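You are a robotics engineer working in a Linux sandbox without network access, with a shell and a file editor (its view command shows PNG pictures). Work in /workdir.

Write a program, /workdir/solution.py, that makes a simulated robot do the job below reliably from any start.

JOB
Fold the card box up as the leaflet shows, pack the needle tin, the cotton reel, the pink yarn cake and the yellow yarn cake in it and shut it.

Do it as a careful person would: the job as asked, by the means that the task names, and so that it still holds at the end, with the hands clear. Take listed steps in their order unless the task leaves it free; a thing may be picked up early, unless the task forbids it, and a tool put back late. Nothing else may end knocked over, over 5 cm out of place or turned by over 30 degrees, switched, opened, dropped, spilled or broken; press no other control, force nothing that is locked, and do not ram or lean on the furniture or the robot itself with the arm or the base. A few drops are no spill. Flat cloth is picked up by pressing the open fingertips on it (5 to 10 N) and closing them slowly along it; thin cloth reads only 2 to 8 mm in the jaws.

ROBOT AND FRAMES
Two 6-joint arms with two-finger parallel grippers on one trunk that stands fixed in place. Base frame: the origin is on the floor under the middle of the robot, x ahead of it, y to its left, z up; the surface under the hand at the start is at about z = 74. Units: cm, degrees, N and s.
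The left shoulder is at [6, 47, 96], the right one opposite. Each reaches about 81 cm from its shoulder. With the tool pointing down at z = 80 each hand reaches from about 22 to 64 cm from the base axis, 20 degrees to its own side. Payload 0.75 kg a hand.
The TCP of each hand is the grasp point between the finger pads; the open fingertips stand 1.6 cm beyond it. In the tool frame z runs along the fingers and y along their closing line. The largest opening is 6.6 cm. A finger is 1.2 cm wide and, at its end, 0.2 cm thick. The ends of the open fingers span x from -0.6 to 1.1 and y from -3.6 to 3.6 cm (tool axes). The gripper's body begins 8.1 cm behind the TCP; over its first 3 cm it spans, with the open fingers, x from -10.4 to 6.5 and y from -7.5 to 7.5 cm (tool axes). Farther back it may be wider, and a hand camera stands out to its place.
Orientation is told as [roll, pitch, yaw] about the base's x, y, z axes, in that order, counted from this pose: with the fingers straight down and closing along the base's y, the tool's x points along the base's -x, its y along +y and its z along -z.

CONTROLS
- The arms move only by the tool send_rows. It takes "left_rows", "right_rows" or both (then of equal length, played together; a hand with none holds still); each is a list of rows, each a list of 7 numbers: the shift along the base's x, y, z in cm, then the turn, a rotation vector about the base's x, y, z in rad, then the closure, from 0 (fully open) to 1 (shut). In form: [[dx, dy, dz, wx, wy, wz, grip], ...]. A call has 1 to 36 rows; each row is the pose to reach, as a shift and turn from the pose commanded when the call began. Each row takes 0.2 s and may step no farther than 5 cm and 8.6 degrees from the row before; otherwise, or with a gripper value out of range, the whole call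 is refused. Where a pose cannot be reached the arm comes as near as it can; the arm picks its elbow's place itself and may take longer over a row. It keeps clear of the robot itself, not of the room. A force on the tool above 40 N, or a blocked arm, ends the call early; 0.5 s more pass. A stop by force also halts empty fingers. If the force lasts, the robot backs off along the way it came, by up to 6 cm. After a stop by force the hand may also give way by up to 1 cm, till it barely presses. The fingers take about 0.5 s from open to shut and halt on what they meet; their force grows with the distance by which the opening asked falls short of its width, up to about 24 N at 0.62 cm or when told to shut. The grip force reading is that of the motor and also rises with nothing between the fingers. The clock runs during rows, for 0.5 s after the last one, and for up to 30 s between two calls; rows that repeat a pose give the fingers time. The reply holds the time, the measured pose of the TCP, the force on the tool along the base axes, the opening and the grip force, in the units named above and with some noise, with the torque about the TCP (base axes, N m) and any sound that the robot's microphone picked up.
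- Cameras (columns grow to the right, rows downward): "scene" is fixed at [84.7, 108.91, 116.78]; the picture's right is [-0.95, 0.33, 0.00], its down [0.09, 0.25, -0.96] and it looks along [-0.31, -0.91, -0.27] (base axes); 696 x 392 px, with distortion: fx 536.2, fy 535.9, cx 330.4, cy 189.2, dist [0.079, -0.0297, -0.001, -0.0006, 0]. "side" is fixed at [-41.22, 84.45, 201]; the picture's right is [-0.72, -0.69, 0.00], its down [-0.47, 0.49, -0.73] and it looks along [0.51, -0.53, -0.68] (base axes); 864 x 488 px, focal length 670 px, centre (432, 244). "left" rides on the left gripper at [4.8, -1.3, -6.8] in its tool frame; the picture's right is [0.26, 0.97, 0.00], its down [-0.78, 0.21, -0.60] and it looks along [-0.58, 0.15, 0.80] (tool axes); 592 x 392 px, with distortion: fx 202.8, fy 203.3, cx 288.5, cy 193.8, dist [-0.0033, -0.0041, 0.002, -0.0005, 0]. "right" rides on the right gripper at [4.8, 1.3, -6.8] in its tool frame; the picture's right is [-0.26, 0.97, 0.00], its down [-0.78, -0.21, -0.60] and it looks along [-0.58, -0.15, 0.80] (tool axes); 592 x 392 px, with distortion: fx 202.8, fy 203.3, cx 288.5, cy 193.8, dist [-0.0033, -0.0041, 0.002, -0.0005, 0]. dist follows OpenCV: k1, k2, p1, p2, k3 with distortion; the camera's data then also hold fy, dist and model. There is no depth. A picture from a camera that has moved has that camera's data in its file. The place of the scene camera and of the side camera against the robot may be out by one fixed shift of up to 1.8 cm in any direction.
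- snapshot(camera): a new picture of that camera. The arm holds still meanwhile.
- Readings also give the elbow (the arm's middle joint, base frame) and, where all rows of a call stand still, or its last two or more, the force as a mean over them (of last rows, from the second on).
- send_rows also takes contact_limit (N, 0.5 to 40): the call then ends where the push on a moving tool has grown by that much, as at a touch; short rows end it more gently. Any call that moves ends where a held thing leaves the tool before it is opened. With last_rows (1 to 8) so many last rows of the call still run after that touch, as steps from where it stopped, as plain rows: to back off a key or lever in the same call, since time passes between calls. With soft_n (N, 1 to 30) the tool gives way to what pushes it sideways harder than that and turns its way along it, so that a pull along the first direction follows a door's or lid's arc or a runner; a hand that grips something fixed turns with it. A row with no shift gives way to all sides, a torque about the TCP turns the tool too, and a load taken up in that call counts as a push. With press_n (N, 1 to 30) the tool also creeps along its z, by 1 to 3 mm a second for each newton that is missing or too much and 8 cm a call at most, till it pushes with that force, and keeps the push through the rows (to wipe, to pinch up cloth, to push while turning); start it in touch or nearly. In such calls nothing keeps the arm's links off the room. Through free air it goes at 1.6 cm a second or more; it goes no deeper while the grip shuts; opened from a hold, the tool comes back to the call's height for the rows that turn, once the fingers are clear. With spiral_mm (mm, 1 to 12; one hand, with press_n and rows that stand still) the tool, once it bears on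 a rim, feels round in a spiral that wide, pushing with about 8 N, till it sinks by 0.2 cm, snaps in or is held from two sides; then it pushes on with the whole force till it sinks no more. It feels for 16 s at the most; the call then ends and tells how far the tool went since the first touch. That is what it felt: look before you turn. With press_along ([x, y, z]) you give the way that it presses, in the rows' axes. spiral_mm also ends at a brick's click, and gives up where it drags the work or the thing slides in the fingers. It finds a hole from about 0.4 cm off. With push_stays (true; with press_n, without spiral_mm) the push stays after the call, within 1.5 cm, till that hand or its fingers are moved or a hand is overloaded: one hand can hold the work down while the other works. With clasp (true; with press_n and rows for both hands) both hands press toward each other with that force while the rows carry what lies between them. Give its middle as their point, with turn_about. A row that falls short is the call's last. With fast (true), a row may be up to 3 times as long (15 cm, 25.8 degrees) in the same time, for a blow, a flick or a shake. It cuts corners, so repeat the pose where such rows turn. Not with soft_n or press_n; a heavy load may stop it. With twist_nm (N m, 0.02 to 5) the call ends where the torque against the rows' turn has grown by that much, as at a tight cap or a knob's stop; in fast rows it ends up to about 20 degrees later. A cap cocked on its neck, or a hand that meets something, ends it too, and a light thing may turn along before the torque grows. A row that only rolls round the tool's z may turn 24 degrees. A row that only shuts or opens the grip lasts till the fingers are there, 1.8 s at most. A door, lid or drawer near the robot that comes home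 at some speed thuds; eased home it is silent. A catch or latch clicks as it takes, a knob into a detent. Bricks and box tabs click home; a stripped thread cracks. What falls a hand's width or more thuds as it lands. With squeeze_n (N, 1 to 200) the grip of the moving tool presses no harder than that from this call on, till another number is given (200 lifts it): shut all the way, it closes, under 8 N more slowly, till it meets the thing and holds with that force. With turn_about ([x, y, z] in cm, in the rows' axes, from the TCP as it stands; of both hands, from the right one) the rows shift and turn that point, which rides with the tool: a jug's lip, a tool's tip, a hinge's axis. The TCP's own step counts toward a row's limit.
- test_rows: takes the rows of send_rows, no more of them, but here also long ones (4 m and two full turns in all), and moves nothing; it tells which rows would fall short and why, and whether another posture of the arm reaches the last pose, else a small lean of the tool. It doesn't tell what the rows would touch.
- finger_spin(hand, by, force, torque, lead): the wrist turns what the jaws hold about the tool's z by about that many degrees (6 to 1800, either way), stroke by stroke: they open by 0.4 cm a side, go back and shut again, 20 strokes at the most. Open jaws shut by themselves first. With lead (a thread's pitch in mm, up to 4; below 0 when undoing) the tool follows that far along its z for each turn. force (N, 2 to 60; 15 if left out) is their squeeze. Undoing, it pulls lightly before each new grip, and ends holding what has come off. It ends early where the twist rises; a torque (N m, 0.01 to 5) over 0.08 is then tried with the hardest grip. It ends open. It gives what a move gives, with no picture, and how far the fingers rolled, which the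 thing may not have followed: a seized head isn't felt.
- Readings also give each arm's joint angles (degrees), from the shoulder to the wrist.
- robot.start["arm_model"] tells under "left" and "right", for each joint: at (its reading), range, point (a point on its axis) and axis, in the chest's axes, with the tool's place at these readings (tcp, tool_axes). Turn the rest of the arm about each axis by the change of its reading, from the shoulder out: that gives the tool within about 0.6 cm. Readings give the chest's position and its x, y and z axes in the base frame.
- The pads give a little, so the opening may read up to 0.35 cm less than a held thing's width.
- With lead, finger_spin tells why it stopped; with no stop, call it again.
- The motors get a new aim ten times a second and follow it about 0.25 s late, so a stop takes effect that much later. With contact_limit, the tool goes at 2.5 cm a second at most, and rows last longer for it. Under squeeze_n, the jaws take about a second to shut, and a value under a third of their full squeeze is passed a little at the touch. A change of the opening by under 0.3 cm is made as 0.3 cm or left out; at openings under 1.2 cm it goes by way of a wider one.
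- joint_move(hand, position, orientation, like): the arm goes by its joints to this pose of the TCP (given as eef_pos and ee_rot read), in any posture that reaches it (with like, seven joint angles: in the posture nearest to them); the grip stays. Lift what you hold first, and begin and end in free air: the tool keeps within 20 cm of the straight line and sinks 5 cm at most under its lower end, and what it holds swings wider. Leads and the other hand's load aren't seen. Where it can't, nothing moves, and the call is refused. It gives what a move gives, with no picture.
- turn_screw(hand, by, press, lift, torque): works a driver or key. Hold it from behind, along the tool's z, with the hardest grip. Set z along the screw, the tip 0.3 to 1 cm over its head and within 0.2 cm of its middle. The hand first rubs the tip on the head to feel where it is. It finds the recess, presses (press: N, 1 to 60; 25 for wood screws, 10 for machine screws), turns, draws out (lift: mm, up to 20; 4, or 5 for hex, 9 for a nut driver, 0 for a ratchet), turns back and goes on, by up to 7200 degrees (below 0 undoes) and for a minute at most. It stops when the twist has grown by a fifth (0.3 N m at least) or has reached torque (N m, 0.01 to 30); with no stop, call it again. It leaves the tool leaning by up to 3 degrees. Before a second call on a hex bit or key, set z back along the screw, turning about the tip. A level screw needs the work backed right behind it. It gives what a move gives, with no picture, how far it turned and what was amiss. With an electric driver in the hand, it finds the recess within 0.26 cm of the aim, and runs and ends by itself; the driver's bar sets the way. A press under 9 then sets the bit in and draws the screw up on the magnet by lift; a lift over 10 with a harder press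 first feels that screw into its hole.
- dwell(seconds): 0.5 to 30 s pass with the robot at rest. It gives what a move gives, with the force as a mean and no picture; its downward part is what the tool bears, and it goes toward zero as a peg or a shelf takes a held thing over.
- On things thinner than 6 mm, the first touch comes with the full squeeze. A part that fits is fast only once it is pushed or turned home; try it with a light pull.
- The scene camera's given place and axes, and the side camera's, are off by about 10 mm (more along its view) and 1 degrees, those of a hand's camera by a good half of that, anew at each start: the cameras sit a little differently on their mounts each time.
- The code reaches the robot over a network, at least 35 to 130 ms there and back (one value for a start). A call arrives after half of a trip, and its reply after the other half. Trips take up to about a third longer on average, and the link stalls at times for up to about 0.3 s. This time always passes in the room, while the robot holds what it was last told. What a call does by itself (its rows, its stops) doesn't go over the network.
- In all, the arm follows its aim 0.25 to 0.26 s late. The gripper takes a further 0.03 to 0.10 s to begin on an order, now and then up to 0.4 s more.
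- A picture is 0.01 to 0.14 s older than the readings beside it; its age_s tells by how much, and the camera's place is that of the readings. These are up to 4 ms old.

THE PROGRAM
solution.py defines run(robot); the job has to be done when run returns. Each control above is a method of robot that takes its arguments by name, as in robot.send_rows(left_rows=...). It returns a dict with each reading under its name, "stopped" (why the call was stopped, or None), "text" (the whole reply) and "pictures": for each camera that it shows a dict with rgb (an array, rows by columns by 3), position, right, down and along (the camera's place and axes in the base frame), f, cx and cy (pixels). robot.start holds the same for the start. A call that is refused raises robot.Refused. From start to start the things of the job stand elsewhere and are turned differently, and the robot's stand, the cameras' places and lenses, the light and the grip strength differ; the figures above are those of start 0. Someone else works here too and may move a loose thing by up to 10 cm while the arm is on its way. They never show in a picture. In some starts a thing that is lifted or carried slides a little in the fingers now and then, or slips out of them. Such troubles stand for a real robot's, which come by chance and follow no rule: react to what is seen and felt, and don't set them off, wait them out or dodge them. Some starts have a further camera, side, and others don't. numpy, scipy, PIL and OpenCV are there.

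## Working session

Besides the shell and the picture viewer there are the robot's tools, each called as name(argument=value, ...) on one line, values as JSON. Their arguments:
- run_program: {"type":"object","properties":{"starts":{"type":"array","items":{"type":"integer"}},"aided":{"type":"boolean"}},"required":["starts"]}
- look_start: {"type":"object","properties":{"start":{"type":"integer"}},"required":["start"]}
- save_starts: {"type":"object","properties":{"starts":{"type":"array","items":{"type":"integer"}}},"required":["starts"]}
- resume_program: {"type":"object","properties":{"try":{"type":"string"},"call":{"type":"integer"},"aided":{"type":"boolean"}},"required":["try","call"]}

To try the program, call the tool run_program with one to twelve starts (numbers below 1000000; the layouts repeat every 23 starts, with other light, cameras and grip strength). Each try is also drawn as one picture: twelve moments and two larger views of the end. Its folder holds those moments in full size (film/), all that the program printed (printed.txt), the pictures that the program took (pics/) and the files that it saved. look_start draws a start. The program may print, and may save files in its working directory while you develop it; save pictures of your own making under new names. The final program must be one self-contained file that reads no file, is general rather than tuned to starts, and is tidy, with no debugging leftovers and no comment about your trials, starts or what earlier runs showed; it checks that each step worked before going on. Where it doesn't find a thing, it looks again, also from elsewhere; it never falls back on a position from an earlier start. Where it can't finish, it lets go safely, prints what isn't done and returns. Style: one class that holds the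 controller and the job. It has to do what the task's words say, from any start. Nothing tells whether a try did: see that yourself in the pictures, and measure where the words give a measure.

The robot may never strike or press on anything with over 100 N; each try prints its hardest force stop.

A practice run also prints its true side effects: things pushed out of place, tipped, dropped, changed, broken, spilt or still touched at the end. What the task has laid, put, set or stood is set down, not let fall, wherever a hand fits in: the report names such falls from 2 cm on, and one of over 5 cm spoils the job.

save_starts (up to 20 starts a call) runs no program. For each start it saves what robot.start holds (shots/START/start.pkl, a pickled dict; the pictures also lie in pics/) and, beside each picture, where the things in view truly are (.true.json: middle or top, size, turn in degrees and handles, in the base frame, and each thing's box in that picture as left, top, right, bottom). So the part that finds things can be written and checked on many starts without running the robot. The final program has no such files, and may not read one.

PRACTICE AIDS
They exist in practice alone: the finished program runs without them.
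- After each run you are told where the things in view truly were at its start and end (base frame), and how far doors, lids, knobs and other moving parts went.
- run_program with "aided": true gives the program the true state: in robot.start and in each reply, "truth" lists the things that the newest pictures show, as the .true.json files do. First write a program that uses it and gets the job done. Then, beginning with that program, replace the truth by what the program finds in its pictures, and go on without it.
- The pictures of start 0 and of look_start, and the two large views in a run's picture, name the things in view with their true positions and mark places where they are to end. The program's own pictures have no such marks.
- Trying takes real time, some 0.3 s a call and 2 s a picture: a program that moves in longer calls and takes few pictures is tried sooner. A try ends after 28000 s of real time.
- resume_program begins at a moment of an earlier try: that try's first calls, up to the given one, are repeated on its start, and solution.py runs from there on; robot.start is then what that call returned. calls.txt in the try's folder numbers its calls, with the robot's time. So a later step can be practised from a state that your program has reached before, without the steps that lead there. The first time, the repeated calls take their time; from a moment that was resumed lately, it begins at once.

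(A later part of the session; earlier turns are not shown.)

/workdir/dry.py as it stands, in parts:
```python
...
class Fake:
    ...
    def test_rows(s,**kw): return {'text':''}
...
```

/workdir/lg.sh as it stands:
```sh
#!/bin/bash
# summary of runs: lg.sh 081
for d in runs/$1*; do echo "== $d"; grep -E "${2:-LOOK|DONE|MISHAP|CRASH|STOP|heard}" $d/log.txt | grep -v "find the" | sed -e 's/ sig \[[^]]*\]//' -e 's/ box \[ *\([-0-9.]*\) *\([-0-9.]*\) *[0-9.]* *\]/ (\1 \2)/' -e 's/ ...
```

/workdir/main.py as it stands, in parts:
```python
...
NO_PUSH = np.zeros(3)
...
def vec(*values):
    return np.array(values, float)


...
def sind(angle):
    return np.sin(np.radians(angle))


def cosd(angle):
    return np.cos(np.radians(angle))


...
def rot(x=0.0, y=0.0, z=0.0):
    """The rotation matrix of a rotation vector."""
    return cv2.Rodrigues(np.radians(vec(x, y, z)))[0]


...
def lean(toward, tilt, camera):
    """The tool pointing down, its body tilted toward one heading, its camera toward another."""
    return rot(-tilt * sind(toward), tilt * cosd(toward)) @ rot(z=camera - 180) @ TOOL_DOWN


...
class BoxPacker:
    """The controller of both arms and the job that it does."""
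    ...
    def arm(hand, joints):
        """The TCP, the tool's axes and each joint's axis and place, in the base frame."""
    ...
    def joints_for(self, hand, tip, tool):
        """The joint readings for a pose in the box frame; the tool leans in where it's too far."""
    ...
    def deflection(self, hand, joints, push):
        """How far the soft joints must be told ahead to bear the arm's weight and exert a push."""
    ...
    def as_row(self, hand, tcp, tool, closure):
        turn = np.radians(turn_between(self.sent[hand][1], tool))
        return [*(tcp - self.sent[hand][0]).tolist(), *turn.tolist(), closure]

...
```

```bash
cd /workdir && for r in 083_start1 083_start5 083_start9 083_start2 081_start0 081_start6; do echo "=== $r"; sed -n '/STEP 16/,$p' runs/$r/log.txt | grep -v "travel\|stand_by" | sed -e 's/<until:[0-9]*//' -e 's/ sig \[[^]]*\]//' | cut -c1-190 | sed -n '2p;5,12p'; done
```

```text
=== 083_start1
[514 984s] LOOK ok=True share 0.71 n=107 box [37.58 -0.38 73.64] err [-0.22 -0.08] yaw -1.3 err -1.3 back wall 26±2.9/23.8 lid -1±4.2/-1.1
[519 1006s] act:1386  L[0.3 6.2 6.2] d[0.3 0.3 0. ] F[-7. 11.  3.] o6.53 R[ 0.1 -9.   3.4] d[ 0.1 -0.  -0.1] F[-2. -3.  3.] o4.03 back wall=90.5 lid=70.3   
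[520 1008s] act:1391  L[0.2 6.  6.2] d[0.2 0.1 0. ] F[-7.  8.  2.] o6.55 R[-0.  -9.5  7.6] d[-0.  0. -0.] F[-5. -5.  4.] o4.03    
[521 1010s] act:1393  L[0.2 6.  6.3] d[0.2 0.1 0.2] F[-7.  9.  3.] o6.53 R[ 0.3 -7.4  7.5] d[ 0.3 -0.3 -0.1] F[-6. -8.  3.] o4.03 lid=69.3 flap=108.2   
[522 1012s] act:1394  L[0.2 5.8 5.8] d[0.2 0.1 0.2] F[-9. 11.  5.] o6.53 R[ 0.2 -7.5  6.4] d[ 0.2 -0.3 -0.1] F[-4. -5.  4.] o4.03 lid=77.1 flap=113.2   
[523 1014s] act:1395  L[0.2 5.8 5.8] d[0.2 0.1 0.2] F[-7.  9.  4.] o6.53 R[  0. -14.  10.] d[ 0. -0.  0.] F[ 6.  4. -7.] o4.03 flap=97.1 wing+1=88.1   
[524 1016s] act:1396  L[0.2 5.5 5.1] d[ 0.2 -0.   0.3] F[-7. 11.  4.] o6.53 R[ -0.  -14.   10.1] d[-0.  -0.   0.1] F[ 7.  4. -6.] o4.03 lid=91.0   
[525 1019s] act:1398  L[-0.   7.5  7.8] d[-0.  -0.1  0. ] F[  8. -10.  -5.] o6.55 R[ -0.1 -14.1  10. ] d[-0.1 -0.1  0. ] F[ 6.  4. -6.] o4.03 flap=88.9   
[529 1026s] LOOK ok=True share 0.84 n=127 box [37.5  -0.52 73.64] err [-0.3   0.08] yaw -1.4 err 0.6 back wall 89±0.5/90.1 lid 91±1.7/91.3
=== 083_start5
[419 852s] LOOK ok=True share 0.77 n=132 box [37.71 -0.51 73.75] err [ 0.11 -0.51] yaw -0.5 err -0.5 back wall 22±2.3/24.5 lid 1±3.5/-1.4
[424 873s] act:1386  L[0.4 6.2 6.3] d[0.4 0.2 0.1] F[-6. 10.  4.] o6.45 R[ 0.1 -8.9  3.5] d[0.1 0.  0. ] F[-2. -3.  4.] o4.03 back wall=90.5 lid=68.8   
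[425 876s] act:1391  L[0.3 5.9 6.4] d[ 0.3 -0.   0.2] F[-3.  5.  3.] o6.45 R[ 0.  -9.6  7.7] d[ 0.  -0.1  0.1] F[-6. -5.  4.] o4.03 flap=75.8   
[426 878s] act:1393  L[0.3 5.9 6.4] d[ 0.3 -0.   0.2] F[-3.  6.  3.] o6.45 R[ 0.2 -7.3  7.6] d[ 0.2 -0.2  0. ] F[-6. -6.  4.] o4.03 flap=107.9   
[427 880s] act:1394  L[0.3 5.8 5.9] d[0.3 0.  0.3] F[-8. 10.  3.] o6.44 R[ 0.2 -7.5  6.5] d[ 0.2 -0.3  0. ] F[-5. -5.  4.] o4.03 lid=76.2 flap=110.3   
[428 882s] act:1395  L[0.3 5.8 5.8] d[0.3 0.  0.2] F[-6.  9.  2.] o6.45 R[  0.  -14.   10.1] d[0.  0.  0.1] F[ 7.  4. -7.] o4.03 flap=97.2   
[429 884s] act:1396  L[0.3 5.5 5.1] d[ 0.3 -0.   0.3] F[-7.  9.  4.] o6.45 R[ -0.1 -14.1  10.1] d[-0.1 -0.1  0.1] F[ 7.  4. -6.] o4.03 lid=89.6 flap=90.7   
[430 886s] act:1398  L[-0.1  7.5  7.9] d[-0.1 -0.1  0.1] F[  7. -10.  -4.] o6.45 R[ -0.1 -14.1  10.1] d[-0.1 -0.1  0.1] F[ 6.  3. -6.] o4.03    
[434 894s] LOOK ok=True share 0.71 n=138 box [37.65 -1.07 73.75] err [ 0.05 -0.47] yaw -1.2 err -0.2 back wall 87±0.6/90.3 lid 87±0.8/89.8
=== 083_start9
[496 1028s] LOOK ok=True share 0.76 n=128 box [37.75 -0.13 73.57] err [ 0.15 -0.13] yaw -0.0 err -0.0 back wall 30±2.3/25.0 lid -4±3.5/-1.6
[501 1051s] act:1386  L[0.3 6.3 6.2] d[0.3 0.4 0. ] F[-8. 10.  3.] o6.55 R[ 0.3 -8.6  3.4] d[ 0.3  0.3 -0.1] F[-2. -4.  3.] o3.98 inner wall=96.8 back wall=90.5 lid=69.8 back ear+1=90.0   
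[502 1053s] act:1391  L[0.2 6.1 6.3] d[0.2 0.2 0.1] F[-7.  9.  3.] o6.55 R[-0.  -9.5  7.6] d[-0.  0. -0.] F[-5. -6.  3.] o3.98    
[503 1056s] act:1393  L[0.2 6.1 6.3] d[0.2 0.2 0.1] F[-6.  8.  3.] o6.54 R[ 0.3 -7.3  7.4] d[ 0.3 -0.2 -0.2] F[-5. -6.  4.] o3.98 flap=104.2   
[504 1058s] act:1394  L[0.2 5.9 5.9] d[0.2 0.2 0.3] F[-7. 10.  4.] o6.53 R[ 0.2 -7.4  6.3] d[ 0.2 -0.2 -0.2] F[-6. -5.  4.] o3.98 lid=76.6 flap=106.0   
[505 1060s] act:1395  L[0.1 6.  5.8] d[0.1 0.2 0.2] F[-6. 10.  3.] o6.54 R[  0.2 -13.9  10.1] d[0.2 0.1 0.1] F[ 5.  6. -6.] o3.98 flap=97.2   
[506 1062s] act:1396  L[0.2 5.7 5. ] d[0.2 0.2 0.2] F[-7. 11.  3.] o6.53 R[  0.2 -14.   10. ] d[0.2 0.  0. ] F[ 5.  5. -6.] o3.98 lid=91.1   
[507 1065s] act:1398  L[-0.   7.5  7.8] d[-0. -0.  0.] F[  8. -12.  -3.] o6.54 R[  0.1 -14.   10.1] d[0.1 0.  0.1] F[ 5.  3. -6.] o3.98 back wall=87.5 flap=89.0   
[511 1073s] LOOK ok=True share 0.82 n=125 box [37.6  -0.07 73.57] err [ 0.2  -0.17] yaw -0.7 err -0.7 back wall 87±0.6/87.5 lid 88±0.8/90.4
=== 083_start2
[487 1004s] LOOK ok=True share 0.71 n=120 box [37.29 -0.18 73.58] err [0.09 0.72] yaw -0.7 err 1.3 back wall 26±2.4/24.0 lid -4±3.6/-1.3
[492 1026s] act:1386  L[0.4 6.2 6.3] d[0.4 0.3 0.2] F[-8.  9.  4.] o6.45 R[ 0.2 -9.   3.3] d[ 0.2 -0.1 -0.2] F[-5. -3.  5.] o3.99 wall top=84.6 back wall=90.5 lid=67.6   
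[493 1029s] act:1391  L[0.3 6.1 6.3] d[0.3 0.2 0.1] F[-6.  8.  3.] o6.47 R[ 0.1 -9.6  7.6] d[ 0.1 -0.1  0. ] F[-6. -5.  4.] o3.99    
[494 1031s] act:1393  L[0.4 5.9 6.5] d[0.4 0.  0.3] F[-4.  8.  6.] o6.47 R[ 0.3 -7.6  7.1] d[ 0.3 -0.5 -0.5] F[-6. -8.  2.] o3.99 lid=65.3 flap=100.3   
[495 1033s] act:1394  L[0.6 5.6 6.5] d[ 0.6 -0.2  0.9] F[-6. 10.  9.] o6.47 R[ 0.3 -7.7  6.1] d[ 0.3 -0.5 -0.4] F[-6. -4.  2.] o3.99 lid=68.9 flap=105.4   
[496 1035s] act:1395  L[0.5 5.5 6.1] d[ 0.5 -0.2  0.5] F[-2.  4.  4.] o6.47 R[  0.1 -14.   10.1] d[ 0.1 -0.   0.1] F[ 6.  4. -6.] o3.99 lid=72.6 flap=61.9   
[497 1038s] act:1396  L[0.4 5.5 5.5] d[ 0.4 -0.1  0.8] F[-6. 10.  6.] o6.45 R[  0.1 -14.1  10.1] d[ 0.1 -0.1  0.1] F[ 6.  5. -6.] o3.99 lid=84.7 flap=48.5   
[498 1040s] act:1398  L[0.1 7.5 7.9] d[ 0.1 -0.1  0.1] F[  7. -10.  -3.] o6.47 R[  0.1 -14.1  10.2] d[ 0.1 -0.1  0.2] F[ 4.  3. -6.] o3.99 back wall=83.7 lid=64.3 flap=59.0   
[502 1049s] LOOK ok=False share 0.38 n=45 box [37.29 -0.18 73.58] err [0.09 1.62] yaw -0.7 err 1.3 back wall 0±7.8/80.7 lid 83±6.6/48.3
=== 081_start0
[426 892s] LOOK ok=True share 0.78 n=129 box [39.88 -0.7  73.73] err [-0.32 -0.5 ] yaw -1.1 err -1.1 back wall 29±2.5/24.9 lid 6±4.2/-1.7
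[432 915s] act:1380  L[0.4 6.3 6.2] d[0.4 0.4 0. ] F[-8. 11.  2.] o6.52 R[ 0.1 -8.9  3.5] d[ 0.1  0.  -0. ] F[-6. -5.  5.] o4.01 back wall=90.5 lid=68.8   
[433 917s] act:1385  L[0.3 6.  6.3] d[0.3 0.1 0.1] F[-7.  8.  3.] o6.52 R[ 0.1 -9.5  7.8] d[0.1 0.  0.2] F[-7. -5.  4.] o4.01 flap=75.2   
[434 919s] act:1387  L[0.4 6.  6.3] d[0.4 0.1 0.2] F[-6.  8.  3.] o6.52 R[ 0.3 -7.2  7.6] d[ 0.3 -0.1 -0. ] F[-7. -7.  4.] o4.01 flap=109.2   
[435 921s] act:1388  L[0.3 6.  5.8] d[0.3 0.2 0.1] F[-7. 10.  3.] o6.51 R[ 0.4 -7.4  6.6] d[ 0.4 -0.2  0.1] F[-4. -5.  4.] o4.01 lid=77.8 flap=111.7   
[436 924s] act:1389  L[0.3 5.9 5.7] d[0.3 0.2 0.1] F[-5.  8.  4.] o6.52 R[  0.  -13.9  10. ] d[0.  0.1 0. ] F[ 7.  4. -7.] o4.01 flap=96.1   
[437 926s] act:1390  L[0.4 5.8 5. ] d[0.4 0.2 0.2] F[-9. 11.  5.] o6.51 R[  0.  -13.9  10.1] d[0.  0.1 0.1] F[ 7.  4. -6.] o4.01 lid=89.7 flap=90.6   
[438 928s] act:1392  L[-0.   7.6  7.8] d[-0.   0.1  0. ] F[  9. -10.  -3.] o6.53 R[  0.  -13.9  10.1] d[0.  0.1 0.1] F[ 5.  4. -6.] o4.01    
[442 936s] LOOK ok=True share 0.71 n=97 box [39.75 -0.82 73.73] err [-0.55 -0.42] yaw -1.9 err -0.9 back wall 87±0.8/90.2 lid 88±1.1/89.9
=== 081_start6
[402 836s] LOOK ok=True share 0.89 n=198 box [37.67  0.15 73.83] err [-0.13  0.05] yaw -179.7 err 0.3 back wall 25±2.1/24.1 lid -3±2.9/-1.3
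[407 858s] act:1380  L[ 0.2 -8.9  3.5] d[ 0.2  0.  -0. ] F[-2. -4.  4.] o4.03 R[0.4 6.1 6.2] d[0.4 0.2 0.1] F[-7.  8.  3.] o6.53 wall top=87.5 back wall=90.5 lid=68.9   
[408 860s] act:1385  L[-0.1 -9.5  7.7] d[-0.1 -0.   0.1] F[-6. -5.  4.] o4.03 R[0.3 5.9 6.3] d[0.3 0.  0.1] F[-4.  7.  2.] o6.53    
[409 862s] act:1387  L[ 0.2 -7.4  7.6] d[ 0.2 -0.3 -0. ] F[-6. -8.  4.] o4.03 R[0.3 5.9 6.3] d[ 0.3 -0.   0.1] F[-4.  8.  3.] o6.53 flap=105.1   
[410 864s] act:1388  L[ 0.1 -7.4  6.4] d[ 0.1 -0.2 -0.1] F[-6. -5.  4.] o4.03 R[0.3 5.8 5.8] d[0.3 0.1 0.2] F[-6.  8.  4.] o6.53 lid=76.9 flap=108.9   
[411 867s] act:1389  L[  0.  -13.9  10.1] d[0.  0.1 0.1] F[ 7.  4. -6.] o4.03 R[0.3 5.7 5.8] d[ 0.3 -0.   0.2] F[-5.  8.  3.] o6.53 flap=97.0   
[412 869s] act:1390  L[ -0.  -14.   10.1] d[-0.   0.   0.1] F[ 6.  4. -6.] o4.03 R[0.3 5.5 5. ] d[ 0.3 -0.   0.2] F[-6. 10.  4.] o6.5 lid=89.6 flap=90.7   
[413 872s] act:1392  L[ -0.  -14.   10.2] d[-0.   0.   0.2] F[ 5.  4. -6.] o4.03 R[0.  7.5 7.8] d[ 0. -0.  0.] F[  7. -10.  -4.] o6.53    
[417 879s] LOOK ok=True share 0.88 n=178 box [37.54  0.14 73.83] err [-0.16  0.04] yaw -179.5 err 0.5 back wall 88±0.5/90.1 lid 94±1.2/90.1
```

```bash
cd /workdir && for s in 1 2 3 4 5 8 9; do echo "=== $s"; sed -n '/STEP 7/,$p' runs/083_start$s/log.txt | grep -E "wall top=|heard" | grep -v "DONE 1\|DONE [89]" | sed -e 's/<until:[0-9]*//' -e 's/L\[.*\] o[0-9.]* R/R/' -e 's/ box .* err [-0-9.]* / /' | tail -n +4| cut -c1-150 ; done
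```

```text
=== 1
[239 468s] act:1118  R[-0.  -6.9  3.8] d[-0.  -0.2 -0. ] F[-6. -6.  6.] o4.3 wall top=95.6 inner wall=11.5 side-1=90.2   
[240 469s] act:1118  R[ 0.  -7.   3.3] d[ 0.  -0.1  0.1] F[-5. -7.  7.] o4.01 wall top=98.3 inner wall=20.8 front ear-1=92.9   
[245 475s] act:1118  R[ 0.2 -7.8  2.4] d[0.2 0.  0.4] F[3. 3. 4.] o2.03 front wall=89.3 wall top=97.2 inner wall=61.9 front ear-1=89.6   
[247 479s] act:1120  R[-0.1 -8.4  1. ] d[-0.1 -0.1  0.1] F[4. 8. 1.] o0.83 wall top=72.2 inner wall=108.0 side-1=88.4   
[249 482s] act:1122  R[ 0.  -8.4  0.4] d[ 0. -0.  0.] F[-3. -1. 12.] o0.9 wall top=81.1 inner wall=99.3 heard: click, click  
[253 489s] act:1127  R[ 0.  -8.2  5.7] d[ 0.  -0.1  0. ] F[-0.  1. 19.] o0.0 wall top=87.5 inner wall=91.7   
[260 499s] DONE 7 lock the front wall front wall=89.5 wall top=87.9 inner wall=91.3 side+1=90.1 front ear+1=89.6 back ear+1=89.7 side-1=89.1 front ear
[269 513s] grip_tray:905<pull_tray:911  R[ 0.  -8.3  2.6] d[0.  0.  0.1] F[1. 2. 5.] o0.85 wall top=88.6   
[281 543s] act:1166  R[-0.  -8.3  2.6] d[-0.  -0.   0.1] F[ 6.  5. -1.] o0.85 wall top=87.6 inner wall=92.9   
[340 674s] pull_tray:914<bring_box:884  R[ 1.1 -6.7  2.6] d[ 0.1 -0.   0.1] F[ 1.  1. -0.] o2.65 wall top=86.5   
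=== 2
[251 517s] act:1118  R[ 0.  -7.   3.8] d[ 0.  -0.3  0. ] F[-6. -5.  6.] o4.56 wall top=93.6 side+1=89.7 side-1=89.8   
[252 518s] act:1118  R[ 0.1 -7.1  3.4] d[ 0.1 -0.3  0.2] F[-6. -8.  8.] o3.84 wall top=97.8 inner wall=22.1   
[254 521s] act:1118  R[ 0.  -7.5  2.4] d[ 0.  -0.3 -0.3] F[-4. -5.  5.] o3.44 wall top=96.4 inner wall=43.5 front ear+1=89.8   
[258 528s] act:1120  R[ 0.1 -8.5  0.9] d[ 0.1 -0.2  0. ] F[ 6.  8. -1.] o0.84 front wall=89.9 wall top=70.9 inner wall=109.2 side-1=88.7   
[260 531s] act:1122  R[ 0.1 -8.6  0.8] d[ 0.1 -0.2  0.4] F[-4. -3. 21.] o0.84 wall top=78.6 inner wall=101.8   
[261 534s] act:1123  R[ 0.  -8.6  0.4] d[ 0.  -0.2 -0.1] F[2. 3. 1.] o1.15 wall top=80.0 inner wall=99.1   
[276 558s] act:1120  R[ 0.1 -8.3  0.7] d[ 0.1  0.  -0.2] F[ 8. 11. -1.] o0.82 wall top=81.6 heard: click, click  
[282 568s] act:1127  R[ 0.2 -7.9  5.7] d[0.2 0.1 0. ] F[ 4.  2. 17.] o0.0 wall top=87.0 inner wall=92.2   
[288 579s] DONE 7 lock the front wall front wall=89.5 wall top=87.4 inner wall=91.8 side+1=89.3 front ear+1=89.6 back ear+1=90.4 side-1=89.1 front ear
[297 594s] grip_tray:905<pull_tray:911  R[ 0.  -8.3  2.7] d[0.  0.  0.2] F[1. 2. 6.] o0.84 wall top=88.1   
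[309 626s] act:1166  R[-0.  -8.3  2.5] d[-0. -0.  0.] F[ 7.  7. -4.] o0.84 wall top=85.9 inner wall=94.6   
[492 1026s] act:1386  R[ 0.2 -9.   3.3] d[ 0.2 -0.1 -0.2] F[-5. -3.  5.] o3.99 wall top=84.6 back wall=90.5 lid=67.6   
=== 3
[308 645s] act:1118  R[-0.1 -6.9  3.7] d[-0.1 -0.2 -0. ] F[-6. -5.  6.] o4.5 wall top=93.1 side+1=89.7 side-1=89.8 front ear-1=94.1   
[309 646s] act:1118  R[-0.1 -6.9  3.2] d[-0.1 -0.   0.1] F[-6. -7.  7.] o4.03 wall top=97.7 inner wall=19.9 front ear-1=92.3   
[315 655s] act:1120  R[-0.1 -8.3  1. ] d[-0.1 -0.   0.1] F[ 1.  3. -1.] o0.81 wall top=72.1 inner wall=108.1 side-1=88.4   
[317 658s] act:1122  R[-0.  -8.3  0.3] d[-0.  -0.  -0.1] F[ 2.  3. 10.] o0.9 wall top=81.1 inner wall=99.3 heard: click, click  
[321 665s] act:1127  R[ 0.1 -8.1  5.7] d[ 0.1 -0.  -0. ] F[ 4.  3. 18.] o0.0 front wall=90.3 wall top=87.0 inner wall=92.3   
[328 676s] DONE 7 lock the front wall front wall=89.5 wall top=87.5 inner wall=91.8 side+1=89.1 front ear+1=89.6 back ear+1=90.1 side-1=89.1 front ear
[337 690s] grip_tray:905<pull_tray:911  R[ 0.1 -8.5  2.4] d[ 0.1 -0.1 -0.1] F[3. 5. 4.] o0.84 wall top=88.1   
[354 741s] act:1173  R[-0.1 -8.4  2.7] d[-0.1 -0.   0.2] F[ 1.  1. -2.] o2.64 wall top=86.8   
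=== 4
[205 430s] act:1118  R[-0.1 -6.9  3.6] d[-0.1 -0.2 -0.1] F[-8. -6.  5.] o4.56 front wall=89.4 wall top=97.1 side+1=90.1 front ear+1=91.0 side-1=90.3  
[213 441s] act:1120  R[-0.1 -8.3  0.8] d[-0.1  0.  -0.1] F[ 4.  7. -4.] o0.84 wall top=70.7 inner wall=109.4   
[214 442s] act:1121  R[-0.1 -8.3  0.7] d[-0.1  0.  -0.2] F[ 2.  4. -4.] o0.88 wall top=73.0 inner wall=107.1   
[215 444s] act:1122  R[-0.1 -8.3  0.5] d[-0.1  0.   0.1] F[-6. -3. 16.] o0.92 wall top=80.7 inner wall=99.7 heard: click, click  
[219 451s] act:1127  R[ 0.  -8.1  5.8] d[ 0.  -0.   0.1] F[-0.  2. 21.] o0.0 wall top=90.4 inner wall=88.8   
[226 462s] DONE 7 lock the front wall front wall=89.5 wall top=90.9 inner wall=88.4 side+1=89.8 front ear+1=89.6 back ear+1=89.6 side-1=89.6 front ear
[252 528s] act:1173  R[ 0.  -8.4  2.7] d[ 0.  -0.1  0.2] F[ 2.  3. -5.] o2.56 wall top=89.0   
=== 5
[202 412s] act:1118  R[-0.1 -6.9  3.8] d[-0.1 -0.1  0. ] F[-5. -5.  5.] o4.56 wall top=94.0 side+1=89.7 side-1=89.8   
[203 413s] act:1118  R[-0.  -7.   3.5] d[-0.  -0.1  0.3] F[-7. -7.  7.] o3.88 front wall=89.0 wall top=97.5 inner wall=21.6 front ear+1=89.6 front ear
[206 417s] act:1118  R[ 0.  -7.5  2.2] d[ 0.  -0.  -0.1] F[-6. -6.  7.] o2.7 wall top=96.2 inner wall=55.0   
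[209 422s] act:1120  R[ 0.  -8.4  1. ] d[ 0.  -0.   0.1] F[ 5.  8. -1.] o0.83 front wall=90.0 wall top=70.7 inner wall=109.5 side-1=88.5   
[211 425s] act:1122  R[ 0.  -8.3  0.9] d[ 0.  -0.   0.5] F[-4. -3. 20.] o0.83 wall top=72.0 inner wall=108.2   
[212 427s] act:1123  R[ 0.1 -8.4  0.4] d[ 0.1 -0.  -0.1] F[3. 5. 1.] o1.15 wall top=78.4 inner wall=100.7   
[227 450s] act:1120  R[-0.1 -8.   0.6] d[-0.1  0.3 -0.3] F[ 8. 11. -3.] o0.83 wall top=79.9   
[229 453s] act:1122  R[-0.  -8.1  0.6] d[-0.   0.2  0.2] F[ 2.  4. 12.] o0.88  heard: click, click  
[239 470s] DONE 7 lock the front wall front wall=89.5 wall top=80.5 inner wall=98.6 side+1=89.3 front ear+1=89.6 back ear+1=90.0 side-1=88.7 front ear
[248 484s] grip_tray:905<pull_tray:911  R[-0.1 -8.5  2.6] d[-0.1 -0.1  0.1] F[-2. -3.  6.] o0.84 wall top=81.4   
[259 512s] act:1165  R[ 0.2 -2.7 13. ] d[0.2 0.  0.2] F[ -7. -13.   1.] o0.84 wall top=82.4   
[260 515s] act:1166  R[ 0.1 -8.4  2.6] d[ 0.1 -0.   0.1] F[ 7.  5. -2.] o0.83 wall top=80.8   
=== 8
[180 384s] act:1118  R[-0.1 -6.9  3.7] d[-0.1 -0.2 -0. ] F[-5. -6.  5.] o4.55 front wall=88.8 wall top=96.1 side-1=90.0 front ear-1=91.7   
[181 385s] act:1118  R[-0.1 -6.9  3.4] d[-0.1 -0.1  0.2] F[-5. -6.  7.] o4.03 wall top=97.4 inner wall=19.9   
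[186 391s] act:1118  R[ 0.  -7.7  2.2] d[0.  0.1 0.2] F[4. 8. 0.] o2.04 wall top=96.1 inner wall=63.9   
[188 394s] act:1120  R[-0.1 -8.3  0.7] d[-0.1  0.1 -0.2] F[ 7. 12. -0.] o0.85 front wall=90.0 wall top=70.0 inner wall=110.0   
[190 397s] act:1122  R[-0.1 -8.3  0.7] d[-0.1  0.1  0.3] F[-3. -3. 16.] o0.85 wall top=74.3 inner wall=105.9   
[191 399s] act:1123  R[-0.1 -8.3  0.5] d[-0.1  0.   0. ] F[2. 4. 1.] o1.15 wall top=78.5 inner wall=100.9 side-1=88.8   
[206 422s] act:1120  R[-0.  -8.1  0.7] d[-0.   0.2 -0.2] F[ 9. 13. -2.] o0.81 wall top=79.7   
[208 424s] act:1122  R[-0.1 -8.1  0.5] d[-0.1  0.2  0.1] F[-0.  1. 12.] o0.89 inner wall=99.9 heard: click, click  
[209 426s] act:1123  R[-0.2 -8.2  0.5] d[-0.2  0.2 -0. ] F[ 0.  3. -2.] o1.11 wall top=81.0   
[218 442s] DONE 7 lock the front wall front wall=89.5 wall top=81.1 inner wall=98.1 side+1=90.0 front ear+1=89.6 back ear+1=89.6 side-1=88.8 front ear
[237 478s] grip_tray:905<act:1163  R[ 0.  -8.4  2.5] d[ 0. -0.  0.] F[ 1. -0.  4.] o0.85 wall top=82.1   
=== 9
[241 503s] act:1118  R[ 0.1 -6.8  3.8] d[ 0.1 -0.1  0. ] F[-5. -6.  4.] o4.54 wall top=93.7 side-1=89.9 front ear-1=94.0   
[242 504s] act:1118  R[ 0.1 -6.9  3.4] d[ 0.1 -0.1  0.2] F[-5. -6.  8.] o3.94 front wall=89.6 wall top=97.8 inner wall=20.4 front ear-1=92.2   
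[246 510s] act:1119  R[ 0.2 -7.4  1.1] d[0.2 0.  0.2] F[-4. -8.  4.] o2.89 wall top=96.3 inner wall=60.0 front ear-1=89.5   
[247 512s] act:1120  R[ 0.2 -8.3  1.3] d[0.2 0.  0.4] F[ 4.  7. -1.] o0.82 wall top=72.4 inner wall=107.8 side-1=88.4   
[249 515s] act:1122  R[ 0.2 -8.3  0.4] d[0.2 0.  0. ] F[-3. -3. 11.] o0.91 wall top=81.8 inner wall=98.6 heard: click, click  
[255 528s] travel:361<look:588  L[0.  6.9 0.8] d[ 0.2 -0.3  0.3] F[-3.  1. 26.] o0.0 wall top=80.6 inner wall=98.5 back wall=0.3   
[258 532s] DONE 7 lock the front wall front wall=89.5 wall top=80.6 inner wall=98.5 side+1=90.3 front ear+1=89.6 back ear+1=89.3 side-1=88.8 front ear
[277 571s] grip_tray:905<act:1163  R[-0.1 -8.5  2.6] d[-0.1 -0.1  0.1] F[-4. -2.  4.] o0.84 wall top=81.8   
[278 576s] act:1165  R[ 0.2 -2.8 13. ] d[ 0.2 -0.1  0.2] F[ -7. -13.   1.] o0.85 wall top=82.8   
[279 580s] act:1166  R[ 0.1 -8.2  2.6] d[0.1 0.2 0.1] F[ 6.  6. -1.] o0.84 wall top=81.0 inner wall=99.5   
[398 846s] grip_tray:905<pull_tray:911  R[-0.  -8.5  2.3] d[-0.  -0.2 -0.2] F[1. 2. 6.] o0.83 wall top=82.3 back ear+1=88.8   
```

```bash
cd /workdir && f() { sed -n "/^\[$2 /,/^\[$3 /p" runs/083_start$1/log.txt | sed -e 's/<until:[0-9]*//' -e 's/ sig \[[^]]*\]//' -e 's/np.float64//g' | cut -c1-${4:-270}; echo; }; f 4 284 292; f 4 304 308;  f 1 323 326; grep -A1 -B3 "STOP" runs/083_start2/log.txt | head -6 | cut -c1-330
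```

```text
[284 598s] travel:361<look:588     
[285 598s] LOOK ok=True share 0.74 n=176 box [ 38.2  -12.34  73.75] err [ 0.3  -0.44] yaw 0.1 err 0.1 back wall 24±0.2/24.8
[286 600s] travel:361<stand_by:369     
[287 604s] travel:361<done:1193  R[ 3.8 18.  11.5] d[-0.2  0.  -0.2] F[-1. -0.  3.] o0.0    
[288 607s] done:1194  R[ 4.2 23.6  0.9] d[0.2 0.1 0.5] F[-1.  0. 18.] o0.0    
[289 609s] travel:361<look:588  R[ 4.2 23.6  0.9] d[0.2 0.1 0.4] F[-2.  0. 17.] o0.0    
[290 609s] LOOK ok=True share 0.99 n=85 box [ 38.09 -12.22  73.75] err [ 0.19 -1.22] yaw -0.3 err -0.3 wing-1 1±2.4/0.3
[291 611s] travel:361<fold_flank:953  L[-10.8  24.4   9.5] d[-0.1 -0.1  0.1] F[ 1. -1.  4.] o4.54 R[ 4.1 23.5  0.9] d[0.2 0.1 0.4] F[-1. -1. 18.] o0.0    
[292 613s] lift:944<fold_flank:957  L[-10.6  24.5   2. ] d[-0.   0.   1.6] F[ 2. -2.  3.] o4.54 R[ 4.1 23.5  0.9] d[0.2 0.1 0.4] F[-2. -1. 19.] o0.0    REACH time_s: 612.8

[304 638s] done:1194  R[ 4.1 23.5  0.9] d[0.1 0.  0.5] F[-1.  0. 17.] o0.0 lid=0.0   
[305 640s] travel:361<look:588  R[ 4.1 23.5  0.9] d[ 0.1 -0.   0.4] F[-4. -2. 17.] o0.0    
[306 640s] LOOK ok=True share 0.86 n=73 box [ 37.48 -13.21  73.75] err [ 0.08 -1.11] yaw 0.2 err 0.2 wing-1 0±2.4/0.3
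[307 642s] travel:361<fold_flank:953  L[-10.8  24.4   9.4] d[-0.1 -0.1  0.1] F[ 1. -2.  4.] o4.49 R[ 4.1 23.5  0.9] d[ 0.1 -0.   0.4] F[-3. -2. 17.] o0.0    
[308 643s] lift:944<fold_flank:957  L[-10.7  24.5   2.8] d[-0.1 -0.   2.4] F[ 2. -1.  4.] o4.49 R[ 4.1 23.5  0.9] d[0.1 0.  0.5] F[-3. -2. 17.] o0.0    REACH time_s: 643.3

[323 642s] travel:361<look:588  R[ 4.  23.4  0.7] d[ 0.  -0.1  0.2] F[-4. -4. 17.] o0.0    
[324 642s] LOOK ok=True share 0.99 n=87 box [ 37.65 -12.03  73.64] err [-0.15 -0.63] yaw 0.4 err 0.4 wing-1 2±2.4/0.5
[325 644s] travel:361<fold_flank:953  L[-10.6  24.4   9.5] d[ 0.1 -0.1  0.1] F[ 1. -2.  5.] o4.54 R[ 4.  23.3  0.6] d[ 0.1 -0.1  0.2] F[-4. -3. 17.] o0.0    
[326 646s] lift:944<fold_flank:957  L[-10.6  24.5   2. ] d[-0.1 -0.   1.6] F[ 1. -1.  3.] o4.54 R[ 4.  23.3  0.5] d[ 0.  -0.2  0.1] F[-4. -3. 18.] o0.0    REACH time_s: 645.8

[250 516s] act:1118<until:747  L[-0.1  6.9  0.7] d[ 0.  -0.   0.2] F[-4.  3. 24.] o0.0 R[ 0.  -6.8  4.6] d[ 0.  -0.1  0.1] F[-3. -2.  8.] o4.83 wall top=77.7 side-1=87.9   
[251 517s] act:1118<until:747  L[-0.1  6.9  0.7] d[ 0.  -0.   0.2] F[-4.  2. 25.] o0.0 R[ 0.  -7.   3.8] d[ 0.  -0.3  0. ] F[-6. -5.  6.] o4.56 wall top=93.6 side+1=89.7 side-1=89.8   
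[252 518s] act:1118<until:747  L[-0.1  6.9  0.7] d[ 0.  -0.   0.2] F[-4.  2. 24.] o0.0 R[ 0.1 -7.1  3.4] d[ 0.1 -0.3  0.2] F[-6. -8.  8.] o3.84 wall top=97.8 inner wall=22.1   
[253 520s] act:1118<until:747  L[-0.1  6.9  0.8] d[ 0.  -0.   0.3] F[-4.  4.  2.] o0.0 R[ 0.1 -7.3  3. ] d[ 0.1 -0.2  0.3] F[-1. -1.  2.] o3.55 inner wall=34.0 front ear-1=92.1  STOP stopped in row 2 (right hand): the held thing left the tool; the commanded pose is now the measured one 
[254 521s] act:1118<until:747  L[-0.1  6.9  0.6] d[ 0.1 -0.   0.1] F[-2.  3. 30.] o0.0 R[ 0.  -7.5  2.4] d[ 0.  -0.3 -0.3] F[-4. -5.  5.] o3.44 wall top=96.4 inner wall=43.5 front ear+1=89.8   
--
```

```bash
cd /workdir && for s in 1 3 9; do grep -B7 "not between" runs/083_start$s/log.txt | sed -e 's/<until:[0-9]*//' -e 's/np.float64//g' | cut -c1-200; echo; done; ./lg.sh 083_start7 "LOOK|DONE|MISHAP" | tail -22 | cut -c1-150
```

```text
[463 899s] LOOK ok=True share 0.74 n=116 sig [0.03 0.03 0.14] box [37.86 -0.14 73.64] err [0.06 0.16] yaw 0.8 err 0.8 
[465 903s] travel:361<sight_thing:1301  L[-7.2 42.3  9.8] d[ 0.   0.1 -0.1] F[ 2. -0.  4.] o6.52    
[466 903s] THING pink yarn cake [(array([30.1, 42.3, 45.6]), (0.33))] ([30.5, 42.1, 75.2], -159.0)
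[467 905s] travel:361<stand_by:369  L[-7.3 42.4  9.8] d[-0.   0.1 -0.1] F[ 1. -1.  3.] o6.52    
[469 907s] pick_up:1316<act:1348  L[-7.3 42.5  3.8] d[-0.1  0.  -0.1] F[ 2. -2.  4.] o6.52    
[470 908s] pick_up:1317<act:1348  L[-7.2 42.5  1. ] d[-0.1  0.  -0. ] F[ 2. -0.  3.] o6.52    
[471 914s] pick_up:1318<act:1348  L[-7.5 42.6  0.8] d[-0.4  0.1 -0.2] F[-1.  1.  2.] o0.0    
[471 914s] MISHAP until:747 | act:1348 | pick_up:1320 the pink yarn cake is not between the fingers

[38 58s] DONE 1 find the things box [ 35.73 -10.98  73.96] err [ 0.33 -0.48] yaw -30.3 err -1.3 
[38 58s] STEP 2 clear the work area
[40 68s] travel:361<sight_thing:1301  L[-25.3  39.8   9.9] d[ 0.   0.1 -0. ] F[-7. -1.  2.] o6.6    
[41 68s] THING yellow yarn cake [(array([ 33.8,  36.1, 130.1]), (0.33))] ([32.9, 36.5, 75.2], 48.0)
[43 70s] pick_up:1316<put_aside:863  L[-25.4  39.7   3.6] d[ 0.   0.1 -0.3] F[2. 0. 4.] o6.6    
[44 71s] pick_up:1317<put_aside:863  L[-25.3  39.7   1.1] d[ 0.1  0.1 -0.1] F[1. 2. 3.] o6.6    
[45 76s] pick_up:1318<put_aside:863  L[-25.6  39.5   0.9] d[-0.2 -0.  -0.3] F[-1.  1.  1.] o0.0    
[45 76s] MISHAP until:747 | put_aside:863 | pick_up:1320 the yellow yarn cake is not between the fingers

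[465 974s] LOOK ok=True share 0.66 n=98 sig [0.04 0.04 0.12] box [37.76 -0.17 73.57] err [ 0.16 -0.17] yaw 0.1 err 0.1 
[467 977s] travel:361<sight_thing:1301  L[ 4.9 55.8 10. ] d[-0.1  0.3  0.1] F[2. 0. 4.] o6.59    
[468 977s] THING yellow yarn cake [(array([ 42.6,  55.4, 121.3]), (0.27))] ([42.4, 55.5, 75.2], -6.0)
[469 979s] travel:361<stand_by:369  L[ 4.9 55.8 10. ] d[-0.2  0.3  0.1] F[1. 1. 4.] o6.59    
[471 981s] pick_up:1316<act:1348  L[ 4.8 55.9  3.9] d[-0.2  0.3 -0. ] F[ 2. -0.  4.] o6.59    
[472 982s] pick_up:1317<act:1348  L[ 5.  55.4  1. ] d[-0.2  0.1  0. ] F[-2.  0.  3.] o6.59    
[473 988s] pick_up:1318<act:1348  L[ 5.  55.4  0.8] d[-0.2  0.1 -0.1] F[-1.  1.  2.] o0.0    
[473 988s] MISHAP until:747 | act:1348 | pick_up:1320 the yellow yarn cake is not between the fingers

== runs/083_start7
[51 91s] DONE 2 clear the work area (45.14 -0.04) err [ 0.54 -0.34] yaw 164.9 err -0.1 
[53 93s] LOOK ok=True share 0.96 n=136 (45.19 -0.09) err [ 0.59 -0.39] yaw 164.8 err -0.2 side+1 -1±1.2/-0.0
[65 114s] LOOK ok=True share 0.94 n=147 (40.04 2.3) err [ 0.54 -0.3 ] yaw 172.3 err -0.7 side+1 0±1.2/0.0
[77 132s] LOOK ok=True share 0.95 n=148 (39.61 2.4) err [ 0.61 -0.3 ] yaw 174.0 err -0.0 side+1 -0±1.2/0.1
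[89 152s] LOOK ok=True share 0.96 n=154 (39.26 2.39) err [ 0.66 -0.31] yaw 175.3 err -0.7 side+1 -0±1.2/0.1
[101 170s] LOOK ok=True share 0.96 n=157 (38.94 2.48) err [ 0.64 -0.32] yaw 176.5 err -0.5 side+1 0±1.2/0.1
[113 190s] LOOK ok=True share 0.95 n=150 (38.46 2.37) err [ 0.56 -0.23] yaw 177.4 err -0.6 side+1 0±1.3/0.1
[137 246s] LOOK ok=True share 0.94 n=163 (38.01 1.88) err [ 0.61 -0.22] yaw 179.3 err -0.7 side+1 88±0.5/87.1
[137 246s] DONE 3 fold up the far side (38.01 1.88) err [ 0.61 -0.22] yaw 179.3 err -0.7 side+1=87.1 front ear+1=-12.7 back ear+1=-12.7
[139 248s] LOOK ok=True share 0.91 n=158 (38. 1.82) err [ 0.6  -0.28] yaw 179.3 err -0.7 side-1 5±10.0/0.2
[159 298s] LOOK ok=True share 0.85 n=152 (38.13 0.91) err [ 0.63 -0.29] yaw 176.8 err -0.2 side-1 55±10.0/85.5
[173 333s] LOOK ok=True share 0.91 n=159 (37.65 0.02) err [ 0.55 -0.28] yaw 176.8 err -0.2 side-1 15±10.0/90.4
[185 352s] LOOK ok=True share 0.90 n=156 (38.2 2.24) err [ 0.6  -0.36] yaw 178.6 err -0.4 side-1 15±10.0/90.2
[197 376s] LOOK ok=True share 0.91 n=158 (37.68 1.43) err [ 0.48 -0.27] yaw 178.3 err -0.7 side-1 15±10.0/89.0
[209 400s] LOOK ok=True share 0.91 n=156 (37.53 0.65) err [ 0.63 -0.25] yaw 178.2 err -0.8 side-1 10±10.0/89.0
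[221 425s] LOOK ok=True share 0.91 n=155 (37.01 -0.09) err [ 0.51 -0.29] yaw 178.1 err 0.1 side-1 10±10.0/89.0
[233 443s] LOOK ok=True share 0.89 n=153 (37.94 2.29) err [ 0.64 -0.31] yaw 179.7 err -0.3 side-1 5±10.0/89.0
[249 476s] LOOK ok=True share 0.88 n=151 (37.57 1.4) err [ 0.67 -0.3 ] yaw 179.5 err -0.5 side-1 5±10.0/88.0
[265 508s] LOOK ok=True share 0.91 n=156 (36.9 0.57) err [ 0.5  -0.23] yaw 179.3 err -0.7 side-1 5±10.0/90.4
[265 508s] MISHAP run:1425 | f:1522 | fold_side:1000 | until:750 it did not work in several tries
```

```bash
cd /workdir && grep -A12 "^\[292 " runs/083_start4/log.txt | cut -c1-400 | head -8; grep "^\[415 " runs/083_start2/log.txt | cut -c1-400; grep -B5 "^\[415 " runs/083_start2/log.txt | cut -c1-200|head -6;  grep -A9 "not between" runs/083_start[139]/log.txt | grep THING | cut -c1-200; grep -h BLANK runs/083*/log.txt | sed 's/.*edge/edge/'; sed -n "/^\[66 /,/^\[77 /p" runs/083_start7/log.txt | cut -c1-200;  python3 vw.py rkt 2 runs/083_start7/view159.pkl runs/083_start7/view173.pkl
```

```text
[292 613s] lift:944<fold_flank:957  L[-10.6  24.5   2. ] d[-0.   0.   1.6] F[ 2. -2.  3.] o4.54 R[ 4.1 23.5  0.9] d[0.2 0.1 0.4] F[-2. -1. 19.] o0.0    REACH time_s: 612.8
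left_eef_pos: [27.1, 11.54, 77.38]
left_ee_rot: [13.7, 1.6, -97.4]
left_force: [1.6, -2.5, 3.3]
left_wrist_torque: [0.15, 0.05, -0.03]
left_opening: 4.54
left_grip_force: 0.1
left_joint angles: [65.2, 28.3, 0.0, 111.1, -21.3, 36.4, -15.6]
[415 873s] carry:1327<act:1349  R[  2.4 -23.5   9.2] d[  4.9 -20.2   0.2] F[-1. -0. -0.] o1.05   STOP stopped in row 10 (right hand): the held thing left the tool; the commanded pose is now the measured one 
[415 873s] MISHAP until:747 | act:1349 | carry:1327 | go:344 | move:294 | play:336 a move was stopped
[409 862s] travel:361<sight_thing:1301  R[  6.3 -37.1  10.1] d[ 0.1 -0.1  0.2] F[2. 1. 3.] o6.59    
[410 862s] THING needle tin [(array([ 42.5, -37.4, 166.1]), np.float64(0.36))] ([41.6, -38.2, 74.9], 164.0)
[412 864s] pick_up:1316<act:1348  R[  6.  -37.2   4. ] d[ 0.2 -0.1  0.1] F[2. 1. 4.] o6.59    
[413 865s] pick_up:1317<act:1348  R[  5.7 -37.1   0.9] d[ 0.1 -0.   0.1] F[ 3. -1.  4.] o6.59    
[414 870s] pick_up:1318<act:1348  R[  5.6 -37.1   0.8] d[ 0.  -0.1  0. ] F[ 1. -1.  3.] o2.94    
[415 873s] carry:1327<act:1349  R[  2.4 -23.5   9.2] d[  4.9 -20.2   0.2] F[-1. -0. -0.] o1.05   STOP stopped in row 10 (right hand): the held thing left the tool; the commanded pose is now the measur
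runs/083_start1/log.txt-[478 922s] THING pink yarn cake [(array([25.8, 35.1, 90.4]), np.float64(0.28))] ([26.2, 35.1, 75.2], -161.0)
runs/083_start1/log.txt-[482 925s] THING pink yarn cake [(array([ 25.7,  35.1, 141.8]), np.float64(0.43))] ([26.2, 35.1, 75.2], -161.0)
runs/083_start3/log.txt-[52 85s] THING yellow yarn cake [(array([ 41.1,  41.2, 181.6]), np.float64(1.13))] ([40.0, 41.8, 75.2], 44.0)
runs/083_start3/log.txt-[55 87s] THING yellow yarn cake [(array([ 41. ,  41.2, 157.7]), np.float64(0.31))] ([40.0, 41.8, 75.2], 44.0)
runs/083_start9/log.txt-[480 997s] THING yellow yarn cake [(array([ 47. ,  50.6, 180.3]), np.float64(0.45))] ([46.7, 50.7, 75.2], -6.0)
runs/083_start9/log.txt-[484 1001s] THING yellow yarn cake [(array([ 47. ,  50.5, 151.4]), np.float64(0.25))] ([46.7, 50.7, 75.2], -6.0)
edge 15.5 cpu 6
edge 16.5 cpu 7
edge 17.5 cpu 7
edge 23.0 cpu 7
edge 15.5 cpu 7
edge 16.0 cpu 7
edge 16.0 cpu 7
edge 15.5 cpu 7
[66 116s] travel:361<press:373  R[ 0.1 18.1  8.1] d[0.1 0.1 0.1] F[ 2. -1.  3.] o0.0    
[67 118s] press:374<drag_blank:895  R[-0.1 18.1  0.6] d[-0.1  0.1  0.1] F[-1.  2.  6.] o0.0    
[68 119s] travel:361<press:373  L[ 0.1 -4.   8.2] d[ 0.1 -0.   0.2] F[2. 1. 3.] o0.0 R[-0.  18.1  0.6] d[-0.   0.1  0.1] F[-0.  3.  7.] o0.0    
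[69 121s] press:374<drag_blank:895  L[ 0.  -4.   0.6] d[ 0.  -0.   0.1] F[-5. -3.  9.] o0.0 R[-0.  18.1  0.6] d[-0.   0.1  0.1] F[-2.  2.  7.] o0.0    
[70 124s] drag_blank:900<bring_box:884  L[-3.  -3.7  0.6] d[ 0.1 -0.1  0.1] F[ 6.  3. -5.] o0.0 R[ 0.1 18.   0.7] d[-0.  -0.1  0.2] F[ 0. -1.  3.] o0.0    
[71 125s] drag_blank:901<bring_box:884  L[-3.1 -3.6  8.4] d[ 0.1 -0.  -0. ] F[-1. -1. -6.] o0.0 R[ 0.2 18.2  8.5] d[0.1 0.  0. ] F[-1.  1. -5.] o0.0    
[72 126s] travel:358<stand_by:369  L[-0.1 -4.1  9. ] d[ 0.1 -0.1  0. ] F[-1. -1. -6.] o0.0 R[ 0.1 18.1  8.5] d[0.1 0.1 0. ] F[ 1.  0. -6.] o0.0    
[73 128s] travel:361<stand_by:369  R[ 0.2 18.   8.6] d[0.2 0.  0.2] F[ 1.  1. -5.] o0.0    
[74 129s] travel:358<stand_by:369  R[ 0.1 18.   9.1] d[ 0.1 -0.   0.1] F[ 0.  0. -6.] o0.0    
[75 130s] travel:361<stand_by:369     
[76 132s] travel:361<look:588     
[77 132s] LOOK ok=True share 0.95 n=148 sig [0.03 0.02 0.09] box [39.61  2.4  73.95] err [ 0.61 -0.3 ] yaw 174.0 err -0.0 side+1 -0±1.2/0.1
```

View /workdir/v/m.png

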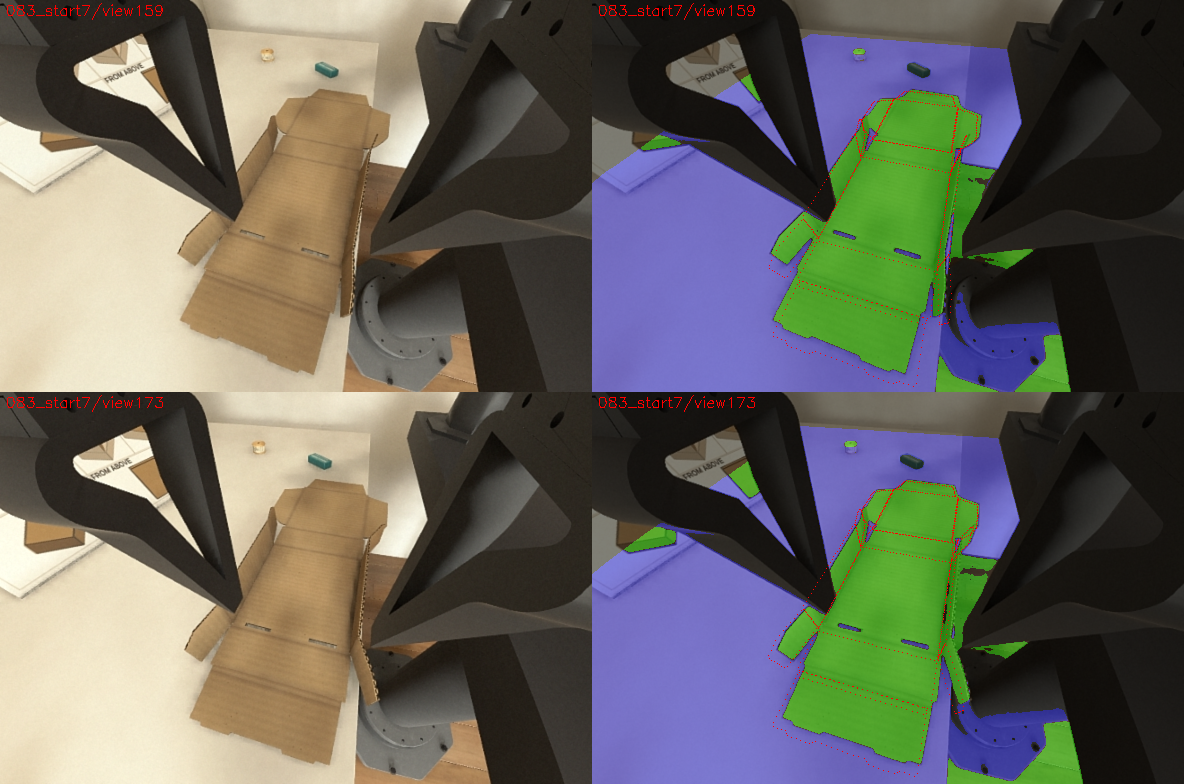

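```bash
cd /workdir && cat main.py > solution.py && cat >> solution.py <<'E'

def run(robot):
    p = BoxPacker(robot)
    p.origin = vec(0, 0, 73.75)
    shown = set()
    for hand, home in (('left', 1), ('right', -1)):
        for roll, gap in ((10, 4.5), (3.5, 6.6), (0, 2.5)):
            out = []
            for y in (-12, -6, 0, 6, 9, 12, 15, 18):
                tool = rot(y=-roll) @ lean(90 * home, 0, 90 * home)
                last = None
                for x in np.arange(26, 17, -0.5):
                    tip = vec(x, y * home, 0) + vec(cosd(roll), 0, sind(roll)) * gap / 2
                    rows = []
                    for t in (tip + vec(0, 0, 10), tip):
                        j = p.joints_for(hand, t, tool)
                        rows.append(p.as_row(hand, *p.arm(hand, j + p.deflection(hand, j, NO_PUSH))[:2], 1 - gap / 6.6))
                    text = robot.test_rows(**{hand + '_rows': rows})['text']
                    if 'fall short' in text:
                        if len(shown) < 3: shown.add(text); print(text[-420:])
                        break
                    last = x
                out.append((y, last and float(last)))
            print(hand, roll, gap, out)
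E
```

```text
(no output)
```

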